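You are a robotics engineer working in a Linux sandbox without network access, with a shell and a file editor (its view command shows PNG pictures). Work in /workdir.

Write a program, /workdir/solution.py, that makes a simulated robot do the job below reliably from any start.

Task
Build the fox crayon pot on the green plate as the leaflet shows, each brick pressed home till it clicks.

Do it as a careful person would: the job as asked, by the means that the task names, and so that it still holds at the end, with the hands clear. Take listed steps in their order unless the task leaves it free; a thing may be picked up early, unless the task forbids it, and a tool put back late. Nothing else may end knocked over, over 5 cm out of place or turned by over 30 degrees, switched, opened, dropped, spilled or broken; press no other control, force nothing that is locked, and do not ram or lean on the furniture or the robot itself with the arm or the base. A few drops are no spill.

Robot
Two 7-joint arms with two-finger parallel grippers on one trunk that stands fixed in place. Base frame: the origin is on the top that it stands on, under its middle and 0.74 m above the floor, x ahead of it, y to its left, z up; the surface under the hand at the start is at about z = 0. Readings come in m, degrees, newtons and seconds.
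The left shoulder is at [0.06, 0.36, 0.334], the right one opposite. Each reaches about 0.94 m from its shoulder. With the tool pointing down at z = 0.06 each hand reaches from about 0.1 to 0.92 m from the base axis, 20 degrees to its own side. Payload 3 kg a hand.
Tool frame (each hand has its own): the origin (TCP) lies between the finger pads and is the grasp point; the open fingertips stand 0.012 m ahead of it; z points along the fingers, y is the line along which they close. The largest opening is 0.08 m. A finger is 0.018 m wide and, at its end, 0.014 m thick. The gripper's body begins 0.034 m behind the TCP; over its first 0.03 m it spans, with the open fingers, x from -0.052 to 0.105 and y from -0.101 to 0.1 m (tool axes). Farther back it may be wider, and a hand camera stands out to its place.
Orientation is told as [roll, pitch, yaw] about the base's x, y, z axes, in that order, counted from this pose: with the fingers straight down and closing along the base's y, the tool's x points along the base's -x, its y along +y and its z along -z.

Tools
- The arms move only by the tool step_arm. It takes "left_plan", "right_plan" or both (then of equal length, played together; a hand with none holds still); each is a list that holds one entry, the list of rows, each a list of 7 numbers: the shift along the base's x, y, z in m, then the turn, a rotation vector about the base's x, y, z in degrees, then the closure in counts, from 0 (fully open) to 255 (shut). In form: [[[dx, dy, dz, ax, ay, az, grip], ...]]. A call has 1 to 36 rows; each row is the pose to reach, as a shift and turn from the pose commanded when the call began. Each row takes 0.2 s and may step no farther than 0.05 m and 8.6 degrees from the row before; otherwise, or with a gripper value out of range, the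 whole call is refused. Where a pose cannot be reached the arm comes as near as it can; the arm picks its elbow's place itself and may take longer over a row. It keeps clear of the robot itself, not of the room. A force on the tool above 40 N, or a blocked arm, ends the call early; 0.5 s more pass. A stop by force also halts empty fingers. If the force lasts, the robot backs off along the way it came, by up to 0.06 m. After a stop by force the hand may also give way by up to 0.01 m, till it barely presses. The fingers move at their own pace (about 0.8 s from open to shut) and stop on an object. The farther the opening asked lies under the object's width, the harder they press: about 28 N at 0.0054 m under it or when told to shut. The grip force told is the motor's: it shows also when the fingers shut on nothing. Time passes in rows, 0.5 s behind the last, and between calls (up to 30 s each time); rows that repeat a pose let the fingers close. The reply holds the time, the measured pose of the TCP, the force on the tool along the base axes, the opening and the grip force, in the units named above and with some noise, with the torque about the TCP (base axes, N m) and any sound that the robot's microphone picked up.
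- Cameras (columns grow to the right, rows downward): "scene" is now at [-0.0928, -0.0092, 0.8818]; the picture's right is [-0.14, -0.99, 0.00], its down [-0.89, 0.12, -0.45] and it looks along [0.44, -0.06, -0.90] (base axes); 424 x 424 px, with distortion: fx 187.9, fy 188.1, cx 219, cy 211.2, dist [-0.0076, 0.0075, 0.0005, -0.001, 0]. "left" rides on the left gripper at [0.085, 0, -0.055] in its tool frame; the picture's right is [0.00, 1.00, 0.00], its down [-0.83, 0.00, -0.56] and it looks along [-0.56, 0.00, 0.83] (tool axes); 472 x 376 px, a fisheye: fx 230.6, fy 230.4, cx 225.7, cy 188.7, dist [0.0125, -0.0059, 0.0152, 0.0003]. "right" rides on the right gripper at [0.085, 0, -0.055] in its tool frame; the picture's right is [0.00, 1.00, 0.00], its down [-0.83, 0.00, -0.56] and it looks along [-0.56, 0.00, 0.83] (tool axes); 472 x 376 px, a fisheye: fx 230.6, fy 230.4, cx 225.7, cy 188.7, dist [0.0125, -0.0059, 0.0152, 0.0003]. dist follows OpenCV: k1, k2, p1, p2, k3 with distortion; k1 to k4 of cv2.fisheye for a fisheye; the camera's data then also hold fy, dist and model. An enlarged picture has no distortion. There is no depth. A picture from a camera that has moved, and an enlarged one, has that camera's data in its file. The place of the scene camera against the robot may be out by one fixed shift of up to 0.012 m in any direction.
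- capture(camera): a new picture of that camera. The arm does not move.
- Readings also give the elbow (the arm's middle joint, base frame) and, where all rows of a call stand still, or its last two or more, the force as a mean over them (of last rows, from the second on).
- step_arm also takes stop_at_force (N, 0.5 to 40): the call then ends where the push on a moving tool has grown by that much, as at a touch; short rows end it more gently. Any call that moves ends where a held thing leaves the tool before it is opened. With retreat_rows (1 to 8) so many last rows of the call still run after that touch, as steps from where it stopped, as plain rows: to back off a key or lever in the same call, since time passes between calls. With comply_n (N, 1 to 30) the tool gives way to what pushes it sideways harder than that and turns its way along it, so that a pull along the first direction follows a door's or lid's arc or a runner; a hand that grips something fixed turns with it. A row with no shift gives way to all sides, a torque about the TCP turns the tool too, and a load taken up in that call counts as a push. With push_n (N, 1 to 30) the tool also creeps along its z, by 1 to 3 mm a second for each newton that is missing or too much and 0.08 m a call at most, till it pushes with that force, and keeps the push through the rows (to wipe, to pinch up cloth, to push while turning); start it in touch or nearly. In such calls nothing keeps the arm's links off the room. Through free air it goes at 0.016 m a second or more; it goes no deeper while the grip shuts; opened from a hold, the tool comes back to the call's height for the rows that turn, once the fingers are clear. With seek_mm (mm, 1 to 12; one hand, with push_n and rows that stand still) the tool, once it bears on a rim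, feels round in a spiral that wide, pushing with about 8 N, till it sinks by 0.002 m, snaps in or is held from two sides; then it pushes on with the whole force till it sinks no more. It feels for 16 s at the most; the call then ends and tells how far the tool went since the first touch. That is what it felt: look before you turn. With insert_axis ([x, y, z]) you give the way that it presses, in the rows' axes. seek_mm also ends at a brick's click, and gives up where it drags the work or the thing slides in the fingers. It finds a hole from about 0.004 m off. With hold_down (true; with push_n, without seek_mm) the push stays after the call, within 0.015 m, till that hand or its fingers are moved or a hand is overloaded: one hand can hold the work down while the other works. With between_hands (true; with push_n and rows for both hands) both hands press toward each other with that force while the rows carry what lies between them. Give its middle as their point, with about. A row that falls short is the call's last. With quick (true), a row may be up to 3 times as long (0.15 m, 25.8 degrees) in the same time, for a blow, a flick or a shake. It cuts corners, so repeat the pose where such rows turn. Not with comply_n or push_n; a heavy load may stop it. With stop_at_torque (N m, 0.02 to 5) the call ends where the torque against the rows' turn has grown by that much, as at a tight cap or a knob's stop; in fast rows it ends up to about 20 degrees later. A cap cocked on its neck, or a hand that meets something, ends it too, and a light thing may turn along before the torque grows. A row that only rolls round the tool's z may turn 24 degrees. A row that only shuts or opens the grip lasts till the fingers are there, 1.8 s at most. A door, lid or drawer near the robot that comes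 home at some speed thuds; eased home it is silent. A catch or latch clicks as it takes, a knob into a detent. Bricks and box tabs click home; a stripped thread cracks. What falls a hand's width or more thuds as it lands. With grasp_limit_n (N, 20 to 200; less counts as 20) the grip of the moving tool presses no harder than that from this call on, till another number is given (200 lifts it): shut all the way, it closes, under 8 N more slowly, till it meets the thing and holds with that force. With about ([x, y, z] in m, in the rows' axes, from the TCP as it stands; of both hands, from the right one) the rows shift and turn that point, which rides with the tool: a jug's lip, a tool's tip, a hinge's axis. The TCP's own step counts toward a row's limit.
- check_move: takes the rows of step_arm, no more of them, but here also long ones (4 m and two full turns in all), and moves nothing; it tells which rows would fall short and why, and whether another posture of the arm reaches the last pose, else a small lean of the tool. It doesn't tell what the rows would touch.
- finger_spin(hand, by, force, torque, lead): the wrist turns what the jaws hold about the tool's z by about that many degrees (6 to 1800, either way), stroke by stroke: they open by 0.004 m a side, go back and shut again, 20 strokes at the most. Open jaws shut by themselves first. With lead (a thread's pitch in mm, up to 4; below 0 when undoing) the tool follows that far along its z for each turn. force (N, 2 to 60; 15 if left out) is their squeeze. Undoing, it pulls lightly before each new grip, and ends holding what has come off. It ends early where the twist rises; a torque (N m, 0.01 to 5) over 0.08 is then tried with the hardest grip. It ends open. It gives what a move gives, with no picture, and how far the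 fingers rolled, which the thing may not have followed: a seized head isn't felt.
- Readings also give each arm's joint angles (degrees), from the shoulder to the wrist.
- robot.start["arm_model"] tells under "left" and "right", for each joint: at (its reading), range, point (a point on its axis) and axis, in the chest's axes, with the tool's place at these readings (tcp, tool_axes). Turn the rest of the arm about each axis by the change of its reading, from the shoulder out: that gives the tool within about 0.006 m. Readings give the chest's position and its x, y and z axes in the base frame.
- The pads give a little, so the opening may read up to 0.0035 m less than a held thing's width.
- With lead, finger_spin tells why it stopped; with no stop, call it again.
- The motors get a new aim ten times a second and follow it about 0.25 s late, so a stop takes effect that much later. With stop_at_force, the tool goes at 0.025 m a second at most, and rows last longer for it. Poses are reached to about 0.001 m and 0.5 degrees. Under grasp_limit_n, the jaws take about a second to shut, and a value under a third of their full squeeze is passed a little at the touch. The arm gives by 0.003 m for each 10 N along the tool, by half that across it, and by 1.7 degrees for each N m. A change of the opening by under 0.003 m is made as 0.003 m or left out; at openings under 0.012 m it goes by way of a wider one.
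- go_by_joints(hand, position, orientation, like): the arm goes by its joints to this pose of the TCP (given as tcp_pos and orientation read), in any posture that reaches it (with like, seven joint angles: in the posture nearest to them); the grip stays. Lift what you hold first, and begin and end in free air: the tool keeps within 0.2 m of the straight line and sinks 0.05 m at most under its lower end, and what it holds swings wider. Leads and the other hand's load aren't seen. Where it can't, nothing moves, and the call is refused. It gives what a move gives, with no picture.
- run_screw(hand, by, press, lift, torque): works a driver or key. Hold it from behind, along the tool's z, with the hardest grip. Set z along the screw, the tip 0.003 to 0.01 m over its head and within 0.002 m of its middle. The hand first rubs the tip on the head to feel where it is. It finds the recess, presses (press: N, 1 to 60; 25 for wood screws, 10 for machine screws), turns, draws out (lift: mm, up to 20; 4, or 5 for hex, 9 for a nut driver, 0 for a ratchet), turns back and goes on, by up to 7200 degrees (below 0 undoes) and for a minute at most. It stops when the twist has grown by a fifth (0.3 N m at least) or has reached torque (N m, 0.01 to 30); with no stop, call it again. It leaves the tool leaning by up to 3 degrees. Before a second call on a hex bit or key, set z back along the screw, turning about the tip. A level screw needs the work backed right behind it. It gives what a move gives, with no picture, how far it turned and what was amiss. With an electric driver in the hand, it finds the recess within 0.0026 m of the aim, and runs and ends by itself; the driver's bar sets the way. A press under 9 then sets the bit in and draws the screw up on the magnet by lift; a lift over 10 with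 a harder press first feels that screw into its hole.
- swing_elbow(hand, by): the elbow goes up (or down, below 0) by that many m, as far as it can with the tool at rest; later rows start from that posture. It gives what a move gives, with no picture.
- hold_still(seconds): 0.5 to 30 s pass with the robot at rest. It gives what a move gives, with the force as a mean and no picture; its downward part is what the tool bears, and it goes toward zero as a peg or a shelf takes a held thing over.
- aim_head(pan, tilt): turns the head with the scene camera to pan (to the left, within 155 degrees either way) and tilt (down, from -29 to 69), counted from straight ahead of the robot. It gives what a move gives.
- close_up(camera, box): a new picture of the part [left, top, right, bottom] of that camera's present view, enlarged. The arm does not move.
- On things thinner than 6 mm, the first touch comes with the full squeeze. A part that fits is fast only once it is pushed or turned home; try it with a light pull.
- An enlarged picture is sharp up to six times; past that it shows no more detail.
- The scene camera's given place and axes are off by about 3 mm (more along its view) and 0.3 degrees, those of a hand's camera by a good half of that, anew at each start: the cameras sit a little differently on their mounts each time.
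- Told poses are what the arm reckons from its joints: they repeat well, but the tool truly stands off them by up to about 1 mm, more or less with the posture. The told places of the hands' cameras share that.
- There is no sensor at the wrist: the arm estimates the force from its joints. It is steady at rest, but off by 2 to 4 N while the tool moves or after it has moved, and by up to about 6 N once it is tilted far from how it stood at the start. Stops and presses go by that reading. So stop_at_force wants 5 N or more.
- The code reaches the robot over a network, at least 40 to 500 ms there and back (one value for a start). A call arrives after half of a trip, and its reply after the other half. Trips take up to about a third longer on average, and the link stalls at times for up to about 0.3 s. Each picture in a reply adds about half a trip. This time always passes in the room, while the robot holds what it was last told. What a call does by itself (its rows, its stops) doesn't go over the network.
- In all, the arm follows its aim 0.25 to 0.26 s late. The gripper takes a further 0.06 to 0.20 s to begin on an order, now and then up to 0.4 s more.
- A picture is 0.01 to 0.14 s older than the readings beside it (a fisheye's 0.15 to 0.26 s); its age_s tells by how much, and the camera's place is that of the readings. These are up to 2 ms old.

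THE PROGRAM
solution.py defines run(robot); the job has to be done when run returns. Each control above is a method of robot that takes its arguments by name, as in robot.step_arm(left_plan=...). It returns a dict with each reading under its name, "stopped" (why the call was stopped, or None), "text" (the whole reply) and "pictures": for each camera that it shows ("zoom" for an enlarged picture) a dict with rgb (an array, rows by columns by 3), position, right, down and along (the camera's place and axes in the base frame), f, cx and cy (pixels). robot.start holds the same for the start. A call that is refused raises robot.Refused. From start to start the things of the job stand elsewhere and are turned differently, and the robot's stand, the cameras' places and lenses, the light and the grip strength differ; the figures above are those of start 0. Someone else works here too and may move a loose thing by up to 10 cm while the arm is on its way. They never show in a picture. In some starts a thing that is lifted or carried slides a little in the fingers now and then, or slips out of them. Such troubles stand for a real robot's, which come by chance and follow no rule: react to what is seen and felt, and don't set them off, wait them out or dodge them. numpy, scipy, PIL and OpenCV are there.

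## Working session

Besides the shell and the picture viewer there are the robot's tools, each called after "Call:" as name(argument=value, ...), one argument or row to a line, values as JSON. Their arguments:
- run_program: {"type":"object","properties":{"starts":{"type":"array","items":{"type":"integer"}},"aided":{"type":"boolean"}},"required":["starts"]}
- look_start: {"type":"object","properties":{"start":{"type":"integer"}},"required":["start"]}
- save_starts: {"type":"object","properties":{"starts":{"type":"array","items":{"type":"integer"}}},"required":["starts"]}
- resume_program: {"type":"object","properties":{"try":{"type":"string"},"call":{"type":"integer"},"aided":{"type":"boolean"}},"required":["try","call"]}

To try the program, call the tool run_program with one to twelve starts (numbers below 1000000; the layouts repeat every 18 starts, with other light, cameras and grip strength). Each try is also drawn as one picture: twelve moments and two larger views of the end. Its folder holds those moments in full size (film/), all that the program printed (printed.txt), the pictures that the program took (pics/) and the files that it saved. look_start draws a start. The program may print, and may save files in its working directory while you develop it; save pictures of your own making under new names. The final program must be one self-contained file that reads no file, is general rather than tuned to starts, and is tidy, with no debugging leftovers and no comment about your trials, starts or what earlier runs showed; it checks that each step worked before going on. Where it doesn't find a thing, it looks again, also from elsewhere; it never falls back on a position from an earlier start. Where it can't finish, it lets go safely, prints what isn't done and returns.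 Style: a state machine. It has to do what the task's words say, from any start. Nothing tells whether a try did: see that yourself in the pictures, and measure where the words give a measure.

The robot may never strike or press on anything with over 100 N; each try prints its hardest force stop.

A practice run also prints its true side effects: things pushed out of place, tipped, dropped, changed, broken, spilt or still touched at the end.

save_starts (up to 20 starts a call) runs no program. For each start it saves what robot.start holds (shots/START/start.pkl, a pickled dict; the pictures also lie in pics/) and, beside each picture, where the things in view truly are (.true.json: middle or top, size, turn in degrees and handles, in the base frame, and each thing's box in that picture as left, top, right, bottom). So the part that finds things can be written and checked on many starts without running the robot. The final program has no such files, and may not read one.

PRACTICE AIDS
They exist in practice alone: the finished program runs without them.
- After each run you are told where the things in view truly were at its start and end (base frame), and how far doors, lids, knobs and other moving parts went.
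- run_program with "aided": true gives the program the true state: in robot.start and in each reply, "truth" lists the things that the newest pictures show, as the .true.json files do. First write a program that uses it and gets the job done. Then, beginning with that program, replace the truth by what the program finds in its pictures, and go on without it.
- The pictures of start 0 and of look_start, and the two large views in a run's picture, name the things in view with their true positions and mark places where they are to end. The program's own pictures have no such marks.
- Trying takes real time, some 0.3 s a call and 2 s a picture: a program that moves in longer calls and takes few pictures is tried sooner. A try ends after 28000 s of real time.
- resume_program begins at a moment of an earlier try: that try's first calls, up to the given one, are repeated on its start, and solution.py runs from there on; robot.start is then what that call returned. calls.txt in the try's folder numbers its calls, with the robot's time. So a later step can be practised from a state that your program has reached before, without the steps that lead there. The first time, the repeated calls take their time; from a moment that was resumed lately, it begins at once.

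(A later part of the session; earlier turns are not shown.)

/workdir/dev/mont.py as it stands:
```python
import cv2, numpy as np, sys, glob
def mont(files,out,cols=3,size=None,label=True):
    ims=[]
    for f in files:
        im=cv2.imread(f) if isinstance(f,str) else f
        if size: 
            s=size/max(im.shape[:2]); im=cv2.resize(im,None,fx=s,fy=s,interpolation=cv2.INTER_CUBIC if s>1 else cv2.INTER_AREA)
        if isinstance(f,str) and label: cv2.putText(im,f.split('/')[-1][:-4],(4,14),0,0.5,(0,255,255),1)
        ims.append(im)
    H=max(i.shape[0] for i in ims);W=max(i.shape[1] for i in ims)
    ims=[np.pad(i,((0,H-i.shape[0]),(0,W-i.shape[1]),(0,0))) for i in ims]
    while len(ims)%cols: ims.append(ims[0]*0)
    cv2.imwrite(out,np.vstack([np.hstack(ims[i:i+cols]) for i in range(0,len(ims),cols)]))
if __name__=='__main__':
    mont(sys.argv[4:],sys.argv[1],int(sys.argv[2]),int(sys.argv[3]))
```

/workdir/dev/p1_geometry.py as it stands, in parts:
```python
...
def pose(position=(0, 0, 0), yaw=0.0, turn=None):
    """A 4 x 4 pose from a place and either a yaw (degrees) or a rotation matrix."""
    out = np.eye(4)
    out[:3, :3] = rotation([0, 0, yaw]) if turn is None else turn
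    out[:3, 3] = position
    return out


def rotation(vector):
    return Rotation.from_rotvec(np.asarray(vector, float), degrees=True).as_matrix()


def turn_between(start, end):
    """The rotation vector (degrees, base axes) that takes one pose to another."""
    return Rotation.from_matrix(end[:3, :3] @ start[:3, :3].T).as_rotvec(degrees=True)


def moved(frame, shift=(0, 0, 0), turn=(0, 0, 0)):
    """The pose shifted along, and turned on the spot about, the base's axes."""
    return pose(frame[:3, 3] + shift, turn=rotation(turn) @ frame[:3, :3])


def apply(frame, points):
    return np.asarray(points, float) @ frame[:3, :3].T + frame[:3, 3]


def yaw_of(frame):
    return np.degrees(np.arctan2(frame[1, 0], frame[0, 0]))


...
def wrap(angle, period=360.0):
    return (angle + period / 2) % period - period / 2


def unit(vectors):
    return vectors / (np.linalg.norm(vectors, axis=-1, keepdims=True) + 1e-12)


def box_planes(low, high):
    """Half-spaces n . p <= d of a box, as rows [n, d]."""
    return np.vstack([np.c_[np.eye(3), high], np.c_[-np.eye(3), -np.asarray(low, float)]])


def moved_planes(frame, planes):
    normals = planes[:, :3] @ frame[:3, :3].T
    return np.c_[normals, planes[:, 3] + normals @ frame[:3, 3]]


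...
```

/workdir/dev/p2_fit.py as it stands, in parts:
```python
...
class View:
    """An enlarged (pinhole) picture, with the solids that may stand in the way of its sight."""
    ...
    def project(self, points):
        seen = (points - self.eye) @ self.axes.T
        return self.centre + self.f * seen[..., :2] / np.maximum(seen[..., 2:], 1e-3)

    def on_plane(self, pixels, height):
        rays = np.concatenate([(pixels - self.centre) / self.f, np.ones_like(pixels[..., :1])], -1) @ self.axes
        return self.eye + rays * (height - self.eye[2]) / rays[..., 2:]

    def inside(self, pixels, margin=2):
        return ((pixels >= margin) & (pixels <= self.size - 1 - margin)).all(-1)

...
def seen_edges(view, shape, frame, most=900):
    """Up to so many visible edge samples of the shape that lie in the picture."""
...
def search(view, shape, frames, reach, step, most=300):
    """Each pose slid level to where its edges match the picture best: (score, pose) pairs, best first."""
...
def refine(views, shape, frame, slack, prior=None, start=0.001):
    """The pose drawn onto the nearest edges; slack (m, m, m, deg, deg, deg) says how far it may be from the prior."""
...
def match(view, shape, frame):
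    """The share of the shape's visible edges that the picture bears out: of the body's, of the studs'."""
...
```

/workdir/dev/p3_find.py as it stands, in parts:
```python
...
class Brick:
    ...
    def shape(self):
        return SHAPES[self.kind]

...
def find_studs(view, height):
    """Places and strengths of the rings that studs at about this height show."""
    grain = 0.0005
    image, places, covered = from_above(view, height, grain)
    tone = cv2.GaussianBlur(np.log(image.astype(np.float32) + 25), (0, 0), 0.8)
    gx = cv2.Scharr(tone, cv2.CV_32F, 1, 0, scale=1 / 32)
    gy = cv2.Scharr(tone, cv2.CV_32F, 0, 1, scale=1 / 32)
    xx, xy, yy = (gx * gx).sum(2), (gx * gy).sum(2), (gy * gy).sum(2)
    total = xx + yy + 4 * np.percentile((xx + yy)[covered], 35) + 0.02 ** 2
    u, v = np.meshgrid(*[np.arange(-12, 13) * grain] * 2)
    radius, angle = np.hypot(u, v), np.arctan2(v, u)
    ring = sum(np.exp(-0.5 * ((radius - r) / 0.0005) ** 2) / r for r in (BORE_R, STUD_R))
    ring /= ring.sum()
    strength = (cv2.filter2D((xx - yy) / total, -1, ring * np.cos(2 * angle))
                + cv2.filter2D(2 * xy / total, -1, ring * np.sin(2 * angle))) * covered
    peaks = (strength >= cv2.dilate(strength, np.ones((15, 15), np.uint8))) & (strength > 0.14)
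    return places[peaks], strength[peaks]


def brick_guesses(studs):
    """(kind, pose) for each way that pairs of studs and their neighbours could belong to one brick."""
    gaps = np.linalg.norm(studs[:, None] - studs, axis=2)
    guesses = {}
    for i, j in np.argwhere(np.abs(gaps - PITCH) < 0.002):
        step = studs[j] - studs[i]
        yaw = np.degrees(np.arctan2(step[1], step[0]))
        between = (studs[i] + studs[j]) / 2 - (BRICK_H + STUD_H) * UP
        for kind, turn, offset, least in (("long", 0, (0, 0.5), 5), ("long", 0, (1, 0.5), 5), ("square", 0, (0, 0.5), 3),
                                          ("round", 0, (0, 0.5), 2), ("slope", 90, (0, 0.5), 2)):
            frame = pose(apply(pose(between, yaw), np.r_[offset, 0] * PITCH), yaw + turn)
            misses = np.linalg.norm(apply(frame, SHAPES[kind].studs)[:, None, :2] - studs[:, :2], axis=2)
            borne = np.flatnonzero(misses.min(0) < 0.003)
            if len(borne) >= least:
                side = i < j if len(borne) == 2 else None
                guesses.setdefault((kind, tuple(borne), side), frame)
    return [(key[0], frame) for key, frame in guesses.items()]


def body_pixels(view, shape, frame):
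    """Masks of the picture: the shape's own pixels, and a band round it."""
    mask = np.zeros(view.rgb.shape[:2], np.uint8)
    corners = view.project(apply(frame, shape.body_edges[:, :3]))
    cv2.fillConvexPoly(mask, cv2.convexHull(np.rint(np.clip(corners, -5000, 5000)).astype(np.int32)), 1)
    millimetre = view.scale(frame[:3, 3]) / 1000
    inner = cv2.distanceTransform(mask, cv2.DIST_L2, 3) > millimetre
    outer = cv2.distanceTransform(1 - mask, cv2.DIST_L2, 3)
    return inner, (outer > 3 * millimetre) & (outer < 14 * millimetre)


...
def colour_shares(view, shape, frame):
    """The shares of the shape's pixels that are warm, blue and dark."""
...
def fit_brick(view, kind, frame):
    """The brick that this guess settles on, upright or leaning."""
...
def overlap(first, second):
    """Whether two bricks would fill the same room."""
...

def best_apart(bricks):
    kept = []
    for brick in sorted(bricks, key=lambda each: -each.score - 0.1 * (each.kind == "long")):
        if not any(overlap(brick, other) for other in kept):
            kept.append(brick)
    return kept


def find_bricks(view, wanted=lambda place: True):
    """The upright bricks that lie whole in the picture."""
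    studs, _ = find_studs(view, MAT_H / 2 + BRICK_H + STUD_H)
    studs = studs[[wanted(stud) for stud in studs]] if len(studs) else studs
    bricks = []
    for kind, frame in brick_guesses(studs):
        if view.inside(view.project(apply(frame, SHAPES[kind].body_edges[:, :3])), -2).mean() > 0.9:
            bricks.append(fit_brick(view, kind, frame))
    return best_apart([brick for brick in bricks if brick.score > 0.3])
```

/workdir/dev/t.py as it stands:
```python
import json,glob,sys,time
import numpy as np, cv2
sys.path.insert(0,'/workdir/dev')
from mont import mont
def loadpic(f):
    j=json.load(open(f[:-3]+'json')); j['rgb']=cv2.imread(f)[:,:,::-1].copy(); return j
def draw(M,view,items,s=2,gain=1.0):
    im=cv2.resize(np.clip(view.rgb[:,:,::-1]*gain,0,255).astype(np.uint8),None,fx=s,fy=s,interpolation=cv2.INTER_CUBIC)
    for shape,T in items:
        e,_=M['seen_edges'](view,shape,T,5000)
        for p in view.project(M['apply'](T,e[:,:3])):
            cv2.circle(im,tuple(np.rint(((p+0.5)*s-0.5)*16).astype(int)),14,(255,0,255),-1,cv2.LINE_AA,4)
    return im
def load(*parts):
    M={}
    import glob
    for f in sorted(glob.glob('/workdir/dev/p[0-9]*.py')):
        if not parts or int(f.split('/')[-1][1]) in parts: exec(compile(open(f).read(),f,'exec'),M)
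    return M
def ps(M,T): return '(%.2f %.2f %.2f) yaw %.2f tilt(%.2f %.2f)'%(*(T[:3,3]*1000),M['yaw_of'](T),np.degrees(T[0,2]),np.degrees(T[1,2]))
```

View /workdir/pics/m.png

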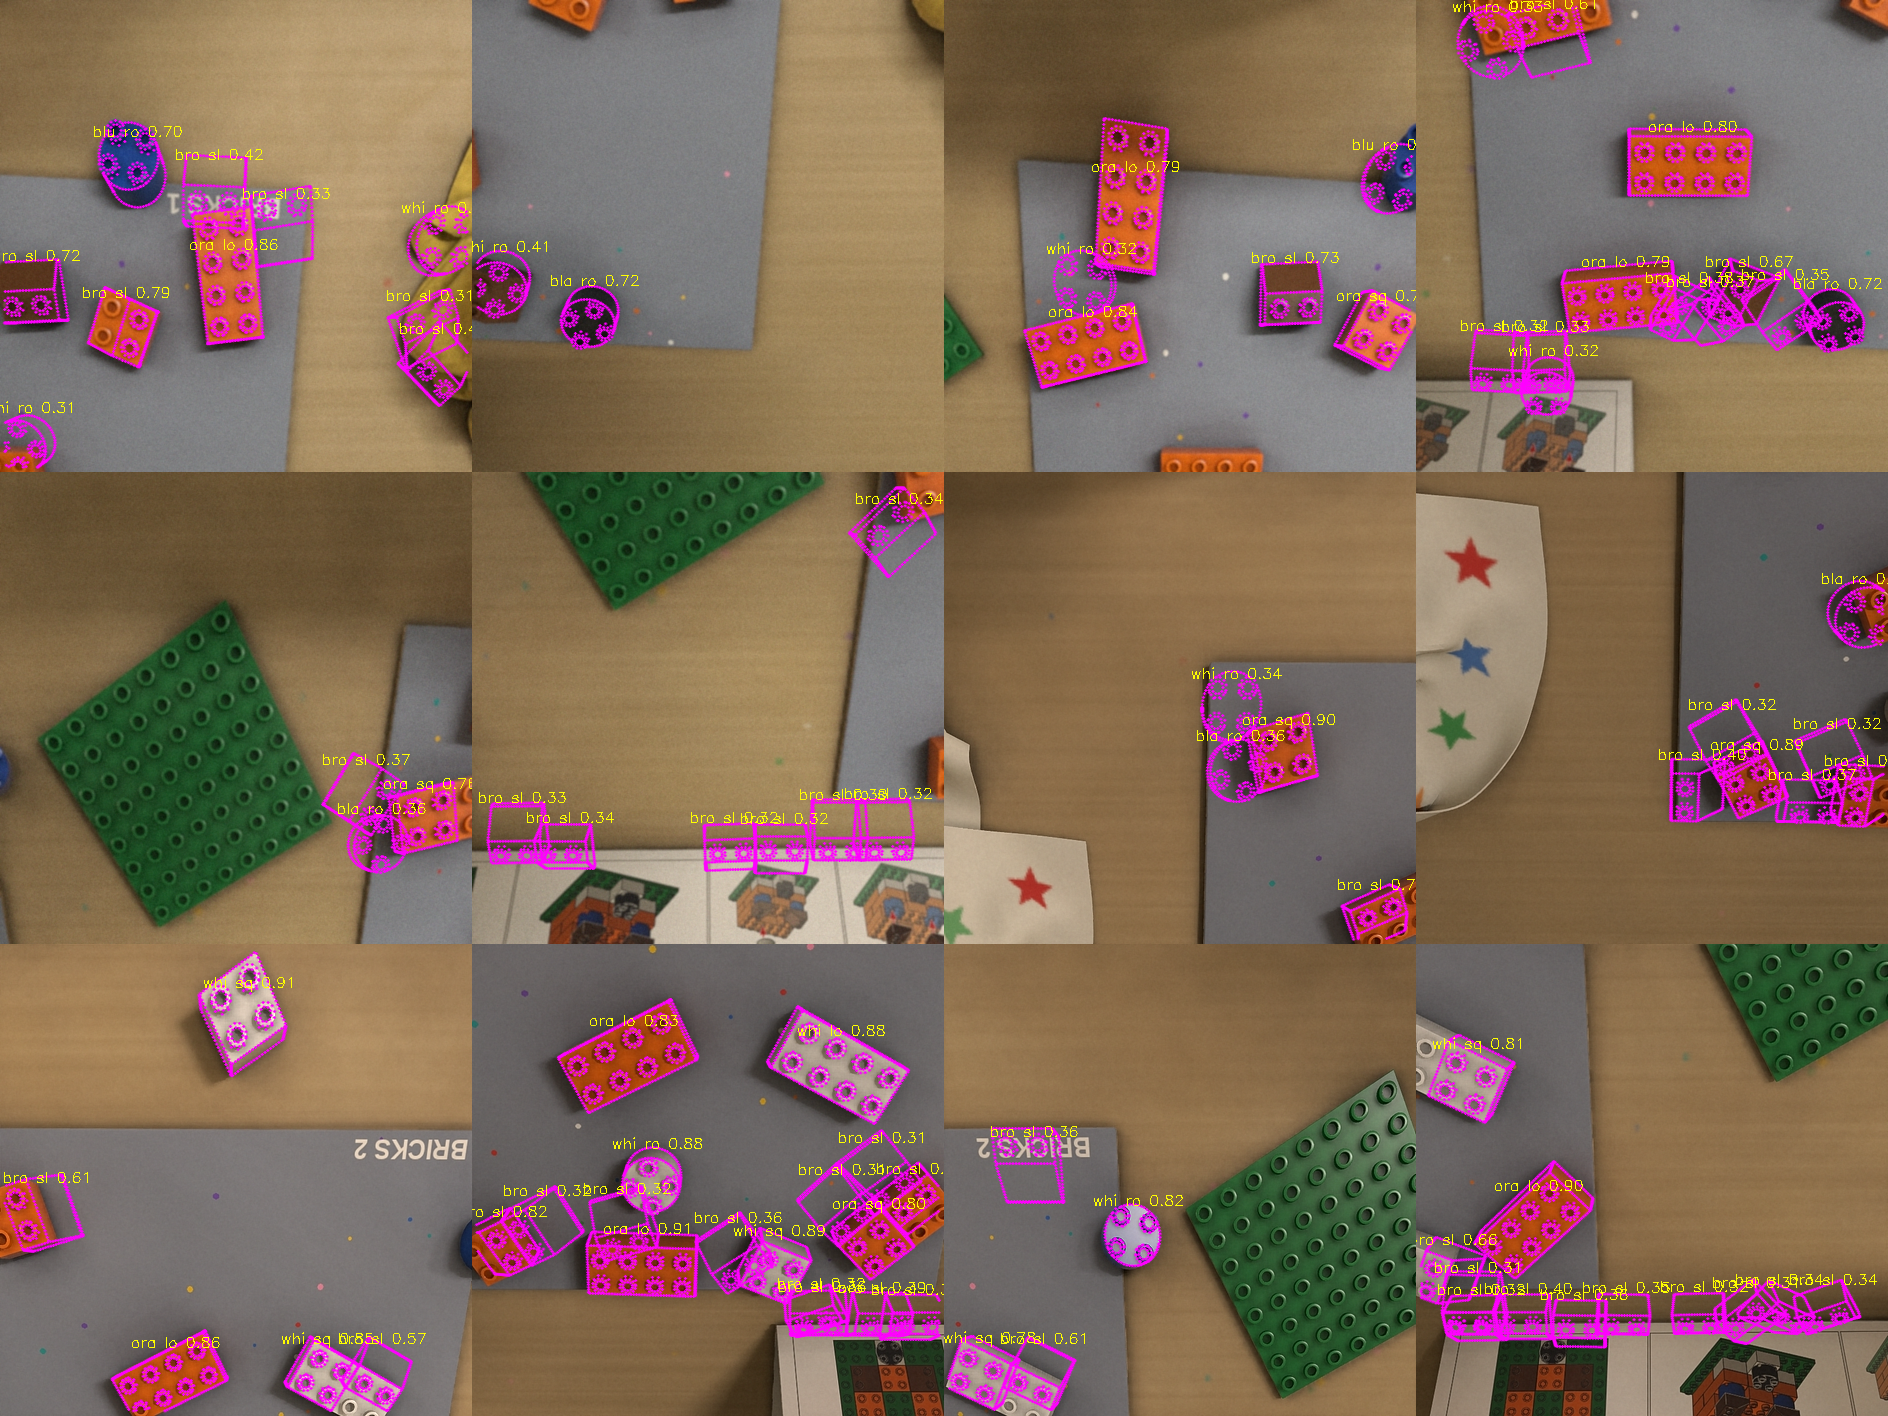

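```bash
cd /workdir/dev; python3 - <<'E'
import re
s=open('p3_find.py').read()
i=s.index('def brick_guesses'); j=s.index('def body_pixels')
s=s[:i]+'''def brick_guesses(studs):
    """(kind, pose, studs used) for each way that a pair of studs and its neighbours could be one brick's."""
    gaps = np.linalg.norm(studs[:, None] - studs, axis=2)
    guesses = {}
    for i, j in np.argwhere(np.abs(gaps - PITCH) < 0.002):
        step = studs[j] - studs[i]
        yaw = np.degrees(np.arctan2(step[1], step[0]))
        between = (studs[i] + studs[j]) / 2 - (BRICK_H + STUD_H) * UP
        for kind, turn, offset, least in (("long", 0, (0, 0.5), 6), ("long", 0, (1, 0.5), 6), ("square", 0, (0, 0.5), 3),
                                          ("round", 0, (0, 0.5), 2), ("slope", 90, (0, 0.5), 2)):
            frame = pose(apply(pose(between, yaw), np.r_[offset, 0] * PITCH), yaw + turn)
            misses = np.linalg.norm(apply(frame, SHAPES[kind].studs)[:, None, :2] - studs[:, :2], axis=2)
            used = frozenset(np.flatnonzero(misses.min(0) < 0.003))
            if len(used) >= least:
                guesses.setdefault((kind, used, i < j if len(used) == 2 else None), frame)
    return [(key[0], frame, key[1]) for key, frame in guesses.items()]


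'''+s[j:]
i=s.index('def best_apart')
s=s[:i]+'''def best_apart(bricks):
    """Of bricks that would fill the same room, the one that explains the most."""
    kept = []
    for brick in sorted(bricks, key=lambda each: -each.score - 0.025 * len(each.shape.studs)):
        if not any(overlap(brick, other) for other in kept):
            kept.append(brick)
    return kept


def find_bricks(view, wanted=lambda place: True):
    """The upright bricks that lie well inside the picture."""
    studs, _ = find_studs(view, MAT_H / 2 + BRICK_H + STUD_H)
    studs = studs[[wanted(stud) for stud in studs]] if len(studs) else studs
    guesses = brick_guesses(studs)
    bricks, taken = [], set()
    for size in range(8, 1, -1):
        fits = []
        for kind, frame, used in guesses:
            rim = apply(frame, SHAPES[kind].studs * ([1.3, 1.8, 1] if kind == "long" else [2.6, 2.6, 1]))
            if len(used) == size and not used & taken and view.inside(view.project(rim), 0).all():
                fits.append((fit_brick(view, kind, frame), used))
        for brick, used in fits:
            if brick.score > 0.55:
                bricks.append(brick)
                taken |= used
    return best_apart(bricks)

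'''
s=s.replace('(strength > 0.14)','(strength > 0.27)')
open('p3_find.py','w').write(s)
E
cat > e5.py <<'E'
from t import *
M=load(1,2,3); globals().update(M)
from collections import defaultdict
T=defaultdict(list);F=[]
for s in range(8):
  tr=json.load(open(f'/workdir/shots/{s}/pics/000_scene.true.json'))['things']
  pl=np.array(tr[0]['centre']); PT=np.linalg.inv(pose(pl,tr[0]['yaw']))
  allb=[];t=time.time()
  for f in sorted(glob.glob(f'/workdir/runs/005_start{s}/pics/*zoom.png')):
    v=View(loadpic(f))
    bs=find_bricks(v,lambda p: np.abs(apply(PT,p)[:2]).max()>0.07 and p[0]<0.51)
    st,sg=find_studs(v,0.0264)
    for b in bs:
        b.sh=colour_shares(v,b.shape,b.frame); b.m=match(v,b.shape,b.frame); b.f=f[-12:]
        for p in v.on_plane(v.project(apply(b.frame,b.shape.studs+STUD_H*UP)),0.0264):
            d=np.linalg.norm(st-p,axis=1); T[b.colour].append(sg[d.argmin()] if d.min()<.002 else 0)
    allb+=bs
  bs=best_apart(allb)
  print('start',s,len(bs),'%.1fs'%(time.time()-t))
  for b in sorted(allb,key=lambda b:(b.kind,b.colour)):
    if b.score<0.68 or (b.kind=='round' and 0.01<b.sh[1]<.3): print('  ',b.kind,b.colour,'%.2f'%b.score,np.round(b.m,2),ps(M,b.frame),np.round(b.sh,2),b.f,b in bs)
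  from collections import Counter; print(sorted(Counter(b.colour+b.kind for b in bs).items()))
for k,v in T.items(): print(k,np.round(np.percentile(v,[0,2,10,50]),2))
E
python3 e5.py
```

```text
start 0 20 4.2s
   long orange 0.65 [0.54 0.76] (306.01 154.83 4.19) yaw 91.84 tilt(-0.66 0.35) [0.77 0.   0.04] 017_zoom.png False
   slope brown 0.68 [0.5  0.86] (307.08 155.69 5.25) yaw -178.72 tilt(-2.22 0.72) [1. 0. 0.] 013_zoom.png False
   slope brown 0.61 [0.39 0.84] (379.72 343.18 3.48) yaw 92.84 tilt(-1.75 -0.79) [0.   0.   0.89] 013_zoom.png False
   slope brown 0.62 [0.66 0.59] (304.54 198.82 6.53) yaw 91.99 tilt(-1.14 2.36) [0.99 0.   0.  ] 017_zoom.png False
[('blackround', 1), ('blueround', 2), ('brownslope', 2), ('orangelong', 8), ('orangesquare', 3), ('whitelong', 1), ('whiteround', 1), ('whitesquare', 2)]
start 1 20 4.0s
   long orange 0.59 [0.49 0.7 ] (341.17 -265.38 1.48) yaw 115.67 tilt(-2.34 -0.85) [0.76 0.   0.  ] 027_zoom.png False
   long orange 0.63 [0.54 0.72] (453.09 -140.88 4.74) yaw 133.41 tilt(0.74 -0.78) [0.78 0.   0.09] 028_zoom.png False
   round white 0.82 [0.81 0.83] (266.93 -88.40 -6.06) yaw 77.95 tilt(1.10 2.67) [0.   0.05 0.  ] 032_zoom.png True
   slope brown 0.67 [0.67 0.68] (373.66 276.39 0.37) yaw 0.17 tilt(0.54 1.33) [0.98 0.   0.  ] 012_zoom.png False
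   slope brown 0.67 [0.73 0.61] (372.60 243.81 5.01) yaw -0.76 tilt(1.11 1.09) [0.96 0.   0.  ] 012_zoom.png False
   slope brown 0.67 [0.62 0.73] (454.33 295.85 2.97) yaw 68.50 tilt(-1.52 -1.69) [0.7  0.   0.25] 013_zoom.png True
[('blackround', 1), ('blueround', 1), ('brownslope', 3), ('orangelong', 8), ('orangesquare', 3), ('whitelong', 1), ('whiteround', 2), ('whitesquare', 1)]
start 2 20 3.7s
   long orange 0.61 [0.52 0.71] (317.95 -185.42 3.14) yaw 112.65 tilt(0.35 -1.64) [0.78 0.   0.  ] 028_zoom.png False
   long orange 0.65 [0.56 0.75] (305.43 -156.90 4.39) yaw 112.36 tilt(-0.26 -0.55) [0.76 0.   0.  ] 032_zoom.png False
   slope brown 0.60 [0.47 0.74] (244.11 345.72 8.19) yaw 136.37 tilt(2.34 2.35) [0.77 0.   0.  ] 012_zoom.png False
   slope brown 0.66 [0.73 0.62] (374.50 -192.89 3.68) yaw 2.78 tilt(2.03 -3.02) [0.97 0.   0.  ] 027_zoom.png False
[('blackround', 1), ('blueround', 2), ('brownslope', 2), ('orangelong', 8), ('orangesquare', 3), ('whitelong', 1), ('whiteround', 1), ('whitesquare', 2)]
start 3 18 5.2s
   long orange 0.63 [0.48 0.78] (328.25 523.13 6.87) yaw 86.40 tilt(-1.57 0.44) [0.76 0.   0.07] 008_zoom.png False
   round blue 0.59 [0.55 0.64] (204.35 474.89 -4.29) yaw 78.28 tilt(-2.36 -1.73) [0.   0.89 0.24] 008_zoom.png True
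   slope brown 0.66 [0.55 0.78] (363.42 344.67 1.85) yaw -15.12 tilt(0.36 0.21) [0.98 0.   0.  ] 008_zoom.png False
   slope brown 0.63 [0.39 0.87] (309.18 461.14 4.29) yaw 177.36 tilt(0.07 -2.87) [0.99 0.   0.  ] 009_zoom.png False
   slope brown 0.59 [0.38 0.8 ] (256.34 -122.19 2.66) yaw 91.98 tilt(1.25 -0.67) [0.   0.   0.03] 027_zoom.png False
[('blueround', 2), ('brownslope', 4), ('orangelong', 6), ('orangesquare', 3), ('whitelong', 1), ('whiteround', 1), ('whitesquare', 1)]
start 4 20 3.7s
   long orange 0.58 [0.48 0.69] (314.87 346.62 3.36) yaw 91.97 tilt(-1.55 -0.06) [0.75 0.   0.  ] 009_zoom.png False
   long orange 0.61 [0.48 0.75] (315.51 315.69 3.48) yaw 91.58 tilt(-1.78 -0.74) [0.77 0.   0.1 ] 014_zoom.png False
   long orange 0.56 [0.48 0.65] (230.11 151.76 2.41) yaw 60.91 tilt(-0.46 -1.13) [0.61 0.   0.05] 017_zoom.png False
   long orange 0.55 [0.4  0.71] (330.26 -400.42 5.34) yaw 25.40 tilt(-0.07 1.55) [0.73 0.   0.  ] 023_zoom.png False
   slope brown 0.63 [0.55 0.72] (316.14 298.94 5.48) yaw -90.14 tilt(-2.38 1.24) [1. 0. 0.] 009_zoom.png False
   slope brown 0.59 [0.38 0.81] (310.53 124.18 1.74) yaw -45.63 tilt(-0.94 0.92) [0.   0.   0.85] 013_zoom.png False
   slope brown 0.59 [0.35 0.85] (382.27 143.89 -0.52) yaw 116.84 tilt(-3.22 -1.16) [0.59 0.   0.  ] 014_zoom.png False
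   square orange 0.60 [0.7  0.51] (366.63 343.70 2.20) yaw 0.20 tilt(0.17 -0.12) [0.66 0.   0.42] 009_zoom.png False
   square orange 0.58 [0.65 0.51] (377.43 286.16 1.05) yaw 87.54 tilt(0.19 0.40) [0.66 0.   0.3 ] 014_zoom.png True
[('blackround', 1), ('blueround', 2), ('brownslope', 1), ('orangelong', 8), ('orangesquare', 4), ('whitelong', 1), ('whiteround', 1), ('whitesquare', 2)]
start 5 19 4.1s
   long orange 0.59 [0.48 0.69] (313.73 343.86 6.20) yaw 91.74 tilt(-1.69 0.55) [0.76 0.   0.  ] 009_zoom.png False
   long orange 0.62 [0.51 0.74] (305.19 144.39 5.99) yaw 86.23 tilt(-1.45 0.82) [0.77 0.   0.  ] 012_zoom.png False
   long orange 0.58 [0.43 0.74] (313.89 313.34 8.15) yaw 91.77 tilt(-0.81 -0.48) [0.77 0.   0.09] 013_zoom.png False
   long orange 0.57 [0.42 0.73] (350.95 -317.03 4.75) yaw 91.10 tilt(0.21 -0.93) [0.76 0.   0.07] 023_zoom.png False
   long orange 0.57 [0.42 0.73] (423.14 -329.84 6.06) yaw 67.98 tilt(-0.20 -0.66) [0.76 0.   0.07] 024_zoom.png False
   slope brown 0.60 [0.38 0.83] (416.65 309.52 4.85) yaw -67.66 tilt(-2.63 0.05) [0.   0.   0.85] 009_zoom.png False
   slope brown 0.66 [0.69 0.64] (302.36 99.09 5.31) yaw -93.34 tilt(-1.83 -1.81) [1. 0. 0.] 012_zoom.png False
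   slope brown 0.62 [0.42 0.83] (419.23 112.24 4.11) yaw -119.68 tilt(1.58 4.28) [0.48 0.   0.36] 013_zoom.png False
   slope brown 0.59 [0.55 0.64] (196.95 176.45 0.18) yaw 114.00 tilt(2.19 2.12) [1.   0.   0.01] 017_zoom.png False
   slope brown 0.67 [0.49 0.86] (305.92 146.16 6.66) yaw 176.48 tilt(-3.42 0.65) [1. 0. 0.] 018_zoom.png False
   slope brown 0.63 [0.45 0.81] (442.43 -284.19 2.92) yaw 67.49 tilt(0.25 -0.04) [0.93 0.   0.  ] 024_zoom.png False
   square orange 0.59 [0.59 0.61] (210.09 147.57 -1.21) yaw 24.76 tilt(1.20 3.22) [1. 0. 0.] 017_zoom.png False
   square orange 0.58 [0.65 0.51] (427.23 130.72 3.56) yaw -29.13 tilt(0.73 0.09) [0.57 0.   0.3 ] 018_zoom.png True
[('blackround', 1), ('blueround', 2), ('brownslope', 1), ('orangelong', 8), ('orangesquare', 4), ('whitelong', 1), ('whiteround', 1), ('whitesquare', 1)]
start 6 18 6.5s
   long orange 0.62 [0.49 0.76] (315.83 522.46 8.56) yaw 89.93 tilt(-0.92 0.32) [0.76 0.   0.02] 008_zoom.png False
   slope brown 0.60 [0.36 0.85] (381.20 552.78 1.80) yaw 90.23 tilt(-1.63 -0.88) [0.   0.   0.89] 009_zoom.png True
   slope brown 0.67 [0.55 0.79] (412.79 358.72 2.20) yaw 153.37 tilt(0.75 0.09) [1. 0. 0.] 014_zoom.png False
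   slope brown 0.66 [0.7  0.62] (378.00 -60.32 0.51) yaw 3.10 tilt(1.11 -1.10) [0.96 0.   0.  ] 017_zoom.png False
   slope brown 0.60 [0.36 0.85] (463.01 -111.89 -1.91) yaw 142.65 tilt(0.01 -0.55) [0. 0. 0.] 029_zoom.png False
[('brownslope', 5), ('orangelong', 7), ('orangesquare', 3), ('whitelong', 1), ('whiteround', 1), ('whitesquare', 1)]
start 7 20 7.1s
   long orange 0.61 [0.52 0.7 ] (334.07 289.30 0.76) yaw 125.40 tilt(0.22 -0.25) [0.72 0.   0.  ] 013_zoom.png False
   long orange 0.60 [0.48 0.72] (410.92 150.37 0.86) yaw 110.79 tilt(-0.27 -1.62) [0.78 0.   0.  ] 018_zoom.png False
   long orange 0.62 [0.54 0.7 ] (384.26 -334.79 1.68) yaw 107.00 tilt(0.46 -2.72) [0.79 0.   0.04] 024_zoom.png False
   slope brown 0.61 [0.51 0.72] (371.09 -289.70 1.87) yaw 106.01 tilt(-0.16 0.49) [0.98 0.   0.  ] 024_zoom.png False
   slope brown 0.62 [0.54 0.73] (304.44 -183.63 9.21) yaw -122.87 tilt(5.59 -4.38) [0. 0. 0.] 028_zoom.png False
   slope brown 0.62 [0.43 0.82] (323.65 -282.11 6.24) yaw 8.62 tilt(0.91 -0.06) [0.   0.   0.12] 028_zoom.png False
   square white 0.67 [0.56 0.78] (332.70 -202.24 7.93) yaw 56.11 tilt(0.79 -1.65) [0. 0. 0.] 028_zoom.png False
[('blackround', 1), ('blueround', 2), ('brownslope', 2), ('orangelong', 8), ('orangesquare', 3), ('whitelong', 1), ('whiteround', 1), ('whitesquare', 2)]
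blue [0.6  0.63 0.66 0.75]
brown [0.   0.   0.5  0.79]
black [0.47 0.5  0.56 0.67]
orange [0.  0.  0.7 0.8]
white [0.57 0.68 0.77 0.82]
```

```bash
cd /workdir/dev; sed -i 's/(strength > 0.27)/(strength > 0.4)/; s/(0, 0.5), 6), ("long", 0, (1, 0.5), 6)/(0, 0.5), 7), ("long", 0, (1, 0.5), 7)/; s/("square", 0, (0, 0.5), 3)/("square", 0, (0, 0.5), 4)/; s/("round", 0, (0, 0.5), 2)/("round", 0, (0, 0.5), 3)/' p3_find.py
cat > p4_arm.py <<'E'

# ---------------------------------------------------------------- the arms

TOOL_DOWN = np.diag([-1.0, 1.0, -1.0])
FINGERTIP = 0.012
FULL_OPENING = 0.08
SHOULDER = np.array([0.06, 0.36])


def tool_pose(position, yaw, pitch=0.0):
    return pose(position, turn=rotation([0, 0, yaw]) @ rotation([0, pitch, 0]) @ TOOL_DOWN)


def tool_yaw(frame):
    return np.degrees(np.arctan2(-frame[0, 1], frame[1, 1]))


def hand_boxes(opening):
    """The hand as (low, high) boxes in the tool's axes: fingertips, fingers, body and camera."""
    boxes = []
    for inner, outer, half, back, front in ((0.0, 0.014, 0.009, -0.007, FINGERTIP), (0.006, 0.022, 0.010, -0.017, -0.007),
                                            (0.008, 0.030, 0.011, -0.034, -0.017)):
        boxes.append(([-half, opening / 2 + inner, back], [half, opening / 2 + outer, front]))
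        boxes.append(([-half, -opening / 2 - outer, back], [half, -opening / 2 - inner, front]))
    return boxes + [([-0.052, -0.101, -0.11], [0.034, 0.101, -0.034]), ([0.034, -0.025, -0.11], [0.105, 0.025, -0.034])]


class Arm:
    """One arm with its hand camera. Both arms keep the newest readings in one shared dict."""

    def __init__(self, robot, side, readings):
        self.robot, self.side, self.readings = robot, side, readings
        self.sign = 1 if side == "left" else -1
        self.lens = robot.start["pictures"][side]
        self.grip = 0
        self.mount_error = np.zeros(3)
        inverse = np.linalg.inv(self.pose)
        axes = np.array([self.lens["right"], self.lens["down"], self.lens["along"]])
        self.camera = inverse @ pose(self.lens["position"], turn=axes.T)

    def reading(self, name):
        return self.readings[f"{self.side}_{name}"]

    @property
    def pose(self):
        turn = Rotation.from_euler("xyz", self.reading("orientation"), degrees=True).as_matrix()
        return pose(self.reading("tcp_pos"), turn=turn @ TOOL_DOWN)

    @property
    def opening(self):
        return self.reading("gripper_width")

    def unwound(self, frame):
        """The tool's yaw counted the way the wrist has to wind, and how far that is from the wrist's middle."""
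        reach = frame[:2, 3] - SHOULDER * [1, self.sign]
        middle = np.degrees(np.arctan2(reach[1], reach[0])) - self.sign * 50
        off = wrap(tool_yaw(frame) - middle)
        return middle + off, abs(off)

    def path(self, start, end, pace):
        """Poses from start to end, no more than a row apart."""
        spin = self.unwound(end)[0] - self.unwound(start)[0]
        lean = turn_between(start, moved(end, turn=(0, 0, -spin)))
        shift = end[:3, 3] - start[:3, 3]
        count = int(np.ceil(max(np.linalg.norm(shift) / pace, np.hypot(spin, np.linalg.norm(lean)) / 8, 1)))
        return [moved(moved(start, shift * part, lean * part), turn=(0, 0, spin * part))
                for part in np.arange(1, count + 1) / count]

    def step(self, rows, **options):
        plan = [[float(value) for value in row] + [int(self.grip)] for row in rows]
        self.readings.update(self.robot.step_arm(**{f"{self.side}_plan": [plan]}, **options))
        return not self.readings["stopped"]

    def move(self, *targets, pace=0.045, **options):
        """Goes through the poses in straight lines; False if the move was stopped."""
        start, poses = self.pose, []
        for target in targets:
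            poses += self.path(poses[-1] if poses else start, target, pace)
        while poses:
            part, poses = poses[:20], poses[20:]
            if not self.step([np.r_[each[:3, 3] - start[:3, 3], turn_between(start, each)] for each in part], **options):
                return False
            start = part[-1]
        return True

    def nudge(self, shift=(0, 0, 0), turn=(0, 0, 0), rows=1, **options):
        return self.step([np.r_[shift, turn] * (row + 1) / rows for row in range(rows)], **options)

    def aim_fingers(self, opening):
        """Sets the opening that the next rows ask for."""
        self.grip = int(round(255 * np.clip(1 - opening / FULL_OPENING, 0, 1)))

    def set_fingers(self, opening):
        self.aim_fingers(opening)
        self.nudge()

    def screens(self):
        return [moved_planes(self.pose, box_planes(*box)) for box in hand_boxes(self.opening)[:-1]]

    def look(self, points):
        """An enlarged picture that holds these points, as far as the camera sees them."""
        seen = apply(np.linalg.inv(self.pose @ self.camera), points)
        angles = np.arctan2(np.hypot(seen[:, 0], seen[:, 1]), seen[:, 2])
        pixels = [self.lens["cx"], self.lens["cy"]] + self.lens["f"] * angles[:, None] * unit(seen[:, :2])
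        height, width = np.shape(self.lens["rgb"])[:2]
        low = np.clip(pixels.min(0), (30, 0), (width - 70, height - 70))
        high = np.clip(pixels.max(0), low + 40, (width - 30, height - 30))
        picture = self.robot.close_up(camera=self.side, box=[int(value) for value in (*low, *high)])["pictures"]["zoom"]
        view = View(picture, self.screens())
        view.eye -= self.pose[:3, :3] @ self.mount_error
        return view

    def look_at(self, centre, radius):
        """An enlarged picture of a ball of room."""
        camera = self.pose @ self.camera
        sight = unit(centre - camera[:3, 3])
        across = unit(np.cross(camera[:3, 1], sight))
        return self.look(centre + radius * np.array([across, -across, np.cross(sight, across), np.cross(across, sight)]))

E
cat > xlib.py <<'E'
import time, sys
LOG=open('log.txt','w')
def log(*a): print(*a,file=LOG,flush=True)
def ps(T): return '(%.2f %.2f %.2f) yaw %.2f tilt(%.2f %.2f)'%(*(T[:3,3]*1000),yaw_of(T),np.degrees(T[0,2]),np.degrees(T[1,2]))
def st(a,tag=''):
    r=a.readings
    extra=[l for l in r['text'].split('\n') if not l.startswith(('left','right_','right j','chest','clock','stopped'))]
    log(tag,'t',r['clock'],a.reading('tcp_pos'),a.reading('orientation'),'F',a.reading('force'),'w',a.opening,a.reading('finger_force'),(r['stopped'] or '')[:60],extra)
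def save(name,view,items,s=2):
    im=cv2.resize(np.clip(view.rgb[:,:,::-1]*1.2,0,255).astype(np.uint8),None,fx=s,fy=s,interpolation=cv2.INTER_CUBIC)
    for shape,T in items:
        e,_=seen_edges(view,shape,T,5000)
        for p in view.project(apply(T,e[:,:3])):
            cv2.circle(im,tuple(np.rint(((p+0.5)*s-0.5)*16).astype(int)),14,(255,0,255),-1,cv2.LINE_AA,4)
    cv2.imwrite(name+'.jpg',im)
FREE=np.array([.005,.005,.005,3,3,3])
def fit(v,shape,T,reach=0.005,turns=(0,),slack=FREE):
    s,T=search(v,shape,[moved(T,turn=(0,0,a)) for a in turns],reach,0.0008)[0]
    T=refine([v],shape,T,slack); return refine([v],shape,T,slack,start=0.0005)
def pick(a,kind,T,yaw,depth=0.011,off=(0,0),opening=0.046):
    top=T[:3,3]+BRICK_H*UP
    a.aim_fingers(opening)
    p=a.pose[:3,3]
    a.move(moved(a.pose,(0,0,max(0,0.11-p[2]))),tool_pose([top[0],top[1],0.11],yaw),tool_pose(top+[0,0,0.04],yaw))
    v=a.look_at(top-0.008*UP,0.05); T=fit(v,SHAPES[kind],T,turns=(-4,0,4))
    log('pick',ps(T),match(v,SHAPES[kind],T))
    yaw=yaw+wrap(yaw_of(T)-yaw,45)
    g=tool_pose(apply(T,[*off,BRICK_H-depth+FINGERTIP]),yaw)
    a.move(g,pace=0.02); a.move(g); a.set_fingers(0); st(a,'closed')
    held=np.linalg.inv(a.pose)@T
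    a.move(moved(g,(0,0,0.08)))
    return held
def measure(a,kind,held,W,TW,name=None):
    B=a.pose@held
    v=a.look_at(apply(B,[0,0,0.005]),0.055)
    B=fit(v,SHAPES[kind],B,0.003); mb=match(v,SHAPES[kind],B)
    sc=list(v.screens)
    v.screens=sc+[moved_planes(B,p) for p in SHAPES[kind].solids]
    TW=fit(v,W,TW,0.004); mw=match(v,W,TW)
    if name: save(name,v,[(W,TW),(SHAPES[kind],B)])
    log('   held',ps(np.linalg.inv(a.pose@pose(turn=TOOL_DOWN))@B),np.round(mb,2),'work',ps(TW),np.round(mw,2))
    return np.linalg.inv(a.pose)@B,TW
def align(a,kind,held,W,TW,slot,lift,name=None,off=(0,0),n=4):
    for it in range(n):
        held,TW=measure(a,kind,held,W,TW,name if it==0 else None)
        rel=np.linalg.inv(TW@slot)@a.pose@held
        log('   rel',ps(rel))
        goal=TW@slot@pose([*off,lift])@np.linalg.inv(held)
        d=goal[:3,3]-a.pose[:3,3]; r=turn_between(a.pose,goal)
        if np.linalg.norm(d[:2])<0.0002 and abs(d[2])<0.0005 and np.abs(r).max()<0.4: break
        a.nudge(d,r); st(a,'   nudge')
    return held,TW
E
cat > mk.sh <<'E'
#!/bin/bash
# mk.sh exp.py : parts 1-4 + xlib + experiment
cd /workdir/dev; cat p1_*.py p2_*.py p3_*.py p4_*.py xlib.py $1 > ../solution.py
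E
chmod +x mk.sh
cat > x1.py <<'E'
def run(robot):
    rd=dict(robot.start); a=Arm(robot,'right',rd)
    TW=pose((.39,-.009,0),-1); W=SHAPES['plate']
    a.move(tool_pose([0.40,-0.009,0.14],0))
    v=a.look_at(TW[:3,3],0.1); TW=fit(v,W,TW); log('plate',ps(TW))
    held=pick(a,'long',pose((.317,-.215,.006),90),90)
    slot=pose((0,-0.032,PLATE_H),90)
    goal=TW@slot@pose([0,0,STUD_H+0.003])@np.linalg.inv(held)
    a.move(moved(goal,(0,0,0.06)),goal)
    for k,off in enumerate([(0,0.0015),(0,0.001),(0,0.0006),(0,0.0003),(0,0)]):
        log('OFF',off)
        held,TW=align(a,'long',held,W,TW,slot,STUD_H+0.001,'a%d'%k,off)
        z0=a.pose[2,3]; tot=0
        for i in range(8):
            a.nudge((0,0,-0.001),rows=1); st(a,'down'); tot+=0.001
            if a.reading('force')[2]>14: break
        held,TW=measure(a,'long',held,W,TW); log('   rel',ps(np.linalg.inv(TW@slot)@a.pose@held))
        if z0-a.pose[2,3]>0.003: break
        a.nudge((0,0,tot+0.001))
    for i in range(8):
        a.nudge((0,0,-0.001),rows=1); st(a,'press')
        if a.reading('force')[2]>32: break
    held,TW=measure(a,'long',held,W,TW,'end'); log('   rel',ps(np.linalg.inv(TW@slot)@a.pose@held))
    a.set_fingers(0.045); st(a); a.nudge((0,0,0.05),rows=2); st(a)
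E
./mk.sh x1.py
```

```text
(no output)
```

Call:
run_program(
  starts=[4],
)

```text
start 4: the program ran to its end; ended at 80 s after 103 calls; force stops 0; side effects: none; picture: runs/006_start4/film.png
truly, at the start (base frame, m): green base plate middle [0.39, -0.009, 0.005], turned 179.0 degrees; white two-by-four brick middle [0.317, -0.215, 0.018], turned 90.0 degrees; white two-by-two brick middle [0.411, -0.225, 0.018], turned 88.0 degrees; white two-by-two brick middle [0.241, -0.133, 0.015], turned 12.0 degrees; orange two-by-two brick middle [0.407, -0.172, 0.018], turned 152.0 degrees; orange two-by-four brick middle [0.345, -0.39, 0.018], turned -155.0 degrees; orange two-by-four brick middle [0.472, 0.239, 0.018], turned -128.0 degrees; orange two-by-four brick middle [0.448, -0.314, 0.018], turned 167.0 degrees; orange two-by-four brick middle [0.256, 0.265, 0.018], turned 92.0 degrees; orange two-by-four brick middle [0.239, 0.164, 0.018], turned -119.0 degrees; orange two-by-four brick middle [0.318, -0.31, 0.018], turned -89.0 degrees; black round brick middle [0.311, 0.125, 0.018], turned 136.0 degrees; orange two-by-two brick middle [0.327, 0.197, 0.018], turned -15.0 degrees; orange two-by-four brick middle [0.315, 0.33, 0.018], turned -88.0 degrees; orange two-by-four brick middle [0.394, 0.115, 0.018], turned -65.0 degrees; orange two-by-two brick middle [0.43, -0.395, 0.018], turned -84.0 degrees
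truly, at the end (base frame, m): green base plate middle [0.389, -0.007, 0.005], turned 178.0 degrees; white two-by-four brick middle [0.388, -0.039, 0.019], turned 88.0 degrees; white two-by-two brick middle [0.411, -0.225, 0.018], turned 88.0 degrees; white two-by-two brick middle [0.241, -0.133, 0.015], turned 12.0 degrees; orange two-by-two brick middle [0.407, -0.172, 0.018], turned 152.0 degrees; orange two-by-four brick middle [0.345, -0.39, 0.018], turned -155.0 degrees; orange two-by-four brick middle [0.472, 0.239, 0.018], turned -128.0 degrees; orange two-by-four brick middle [0.448, -0.314, 0.018], turned 167.0 degrees; orange two-by-four brick middle [0.256, 0.265, 0.018], turned 92.0 degrees; orange two-by-four brick middle [0.239, 0.164, 0.018], turned -119.0 degrees; orange two-by-four brick middle [0.318, -0.31, 0.018], turned -89.0 degrees; black round brick middle [0.311, 0.125, 0.018], turned 136.0 degrees; orange two-by-two brick middle [0.327, 0.197, 0.018], turned -15.0 degrees; orange two-by-four brick middle [0.315, 0.33, 0.018], turned -88.0 degrees; orange two-by-four brick middle [0.394, 0.115, 0.018], turned -65.0 degrees; blue round brick middle [0.201, -0.226, 0.015], turned -159.0 degrees
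```

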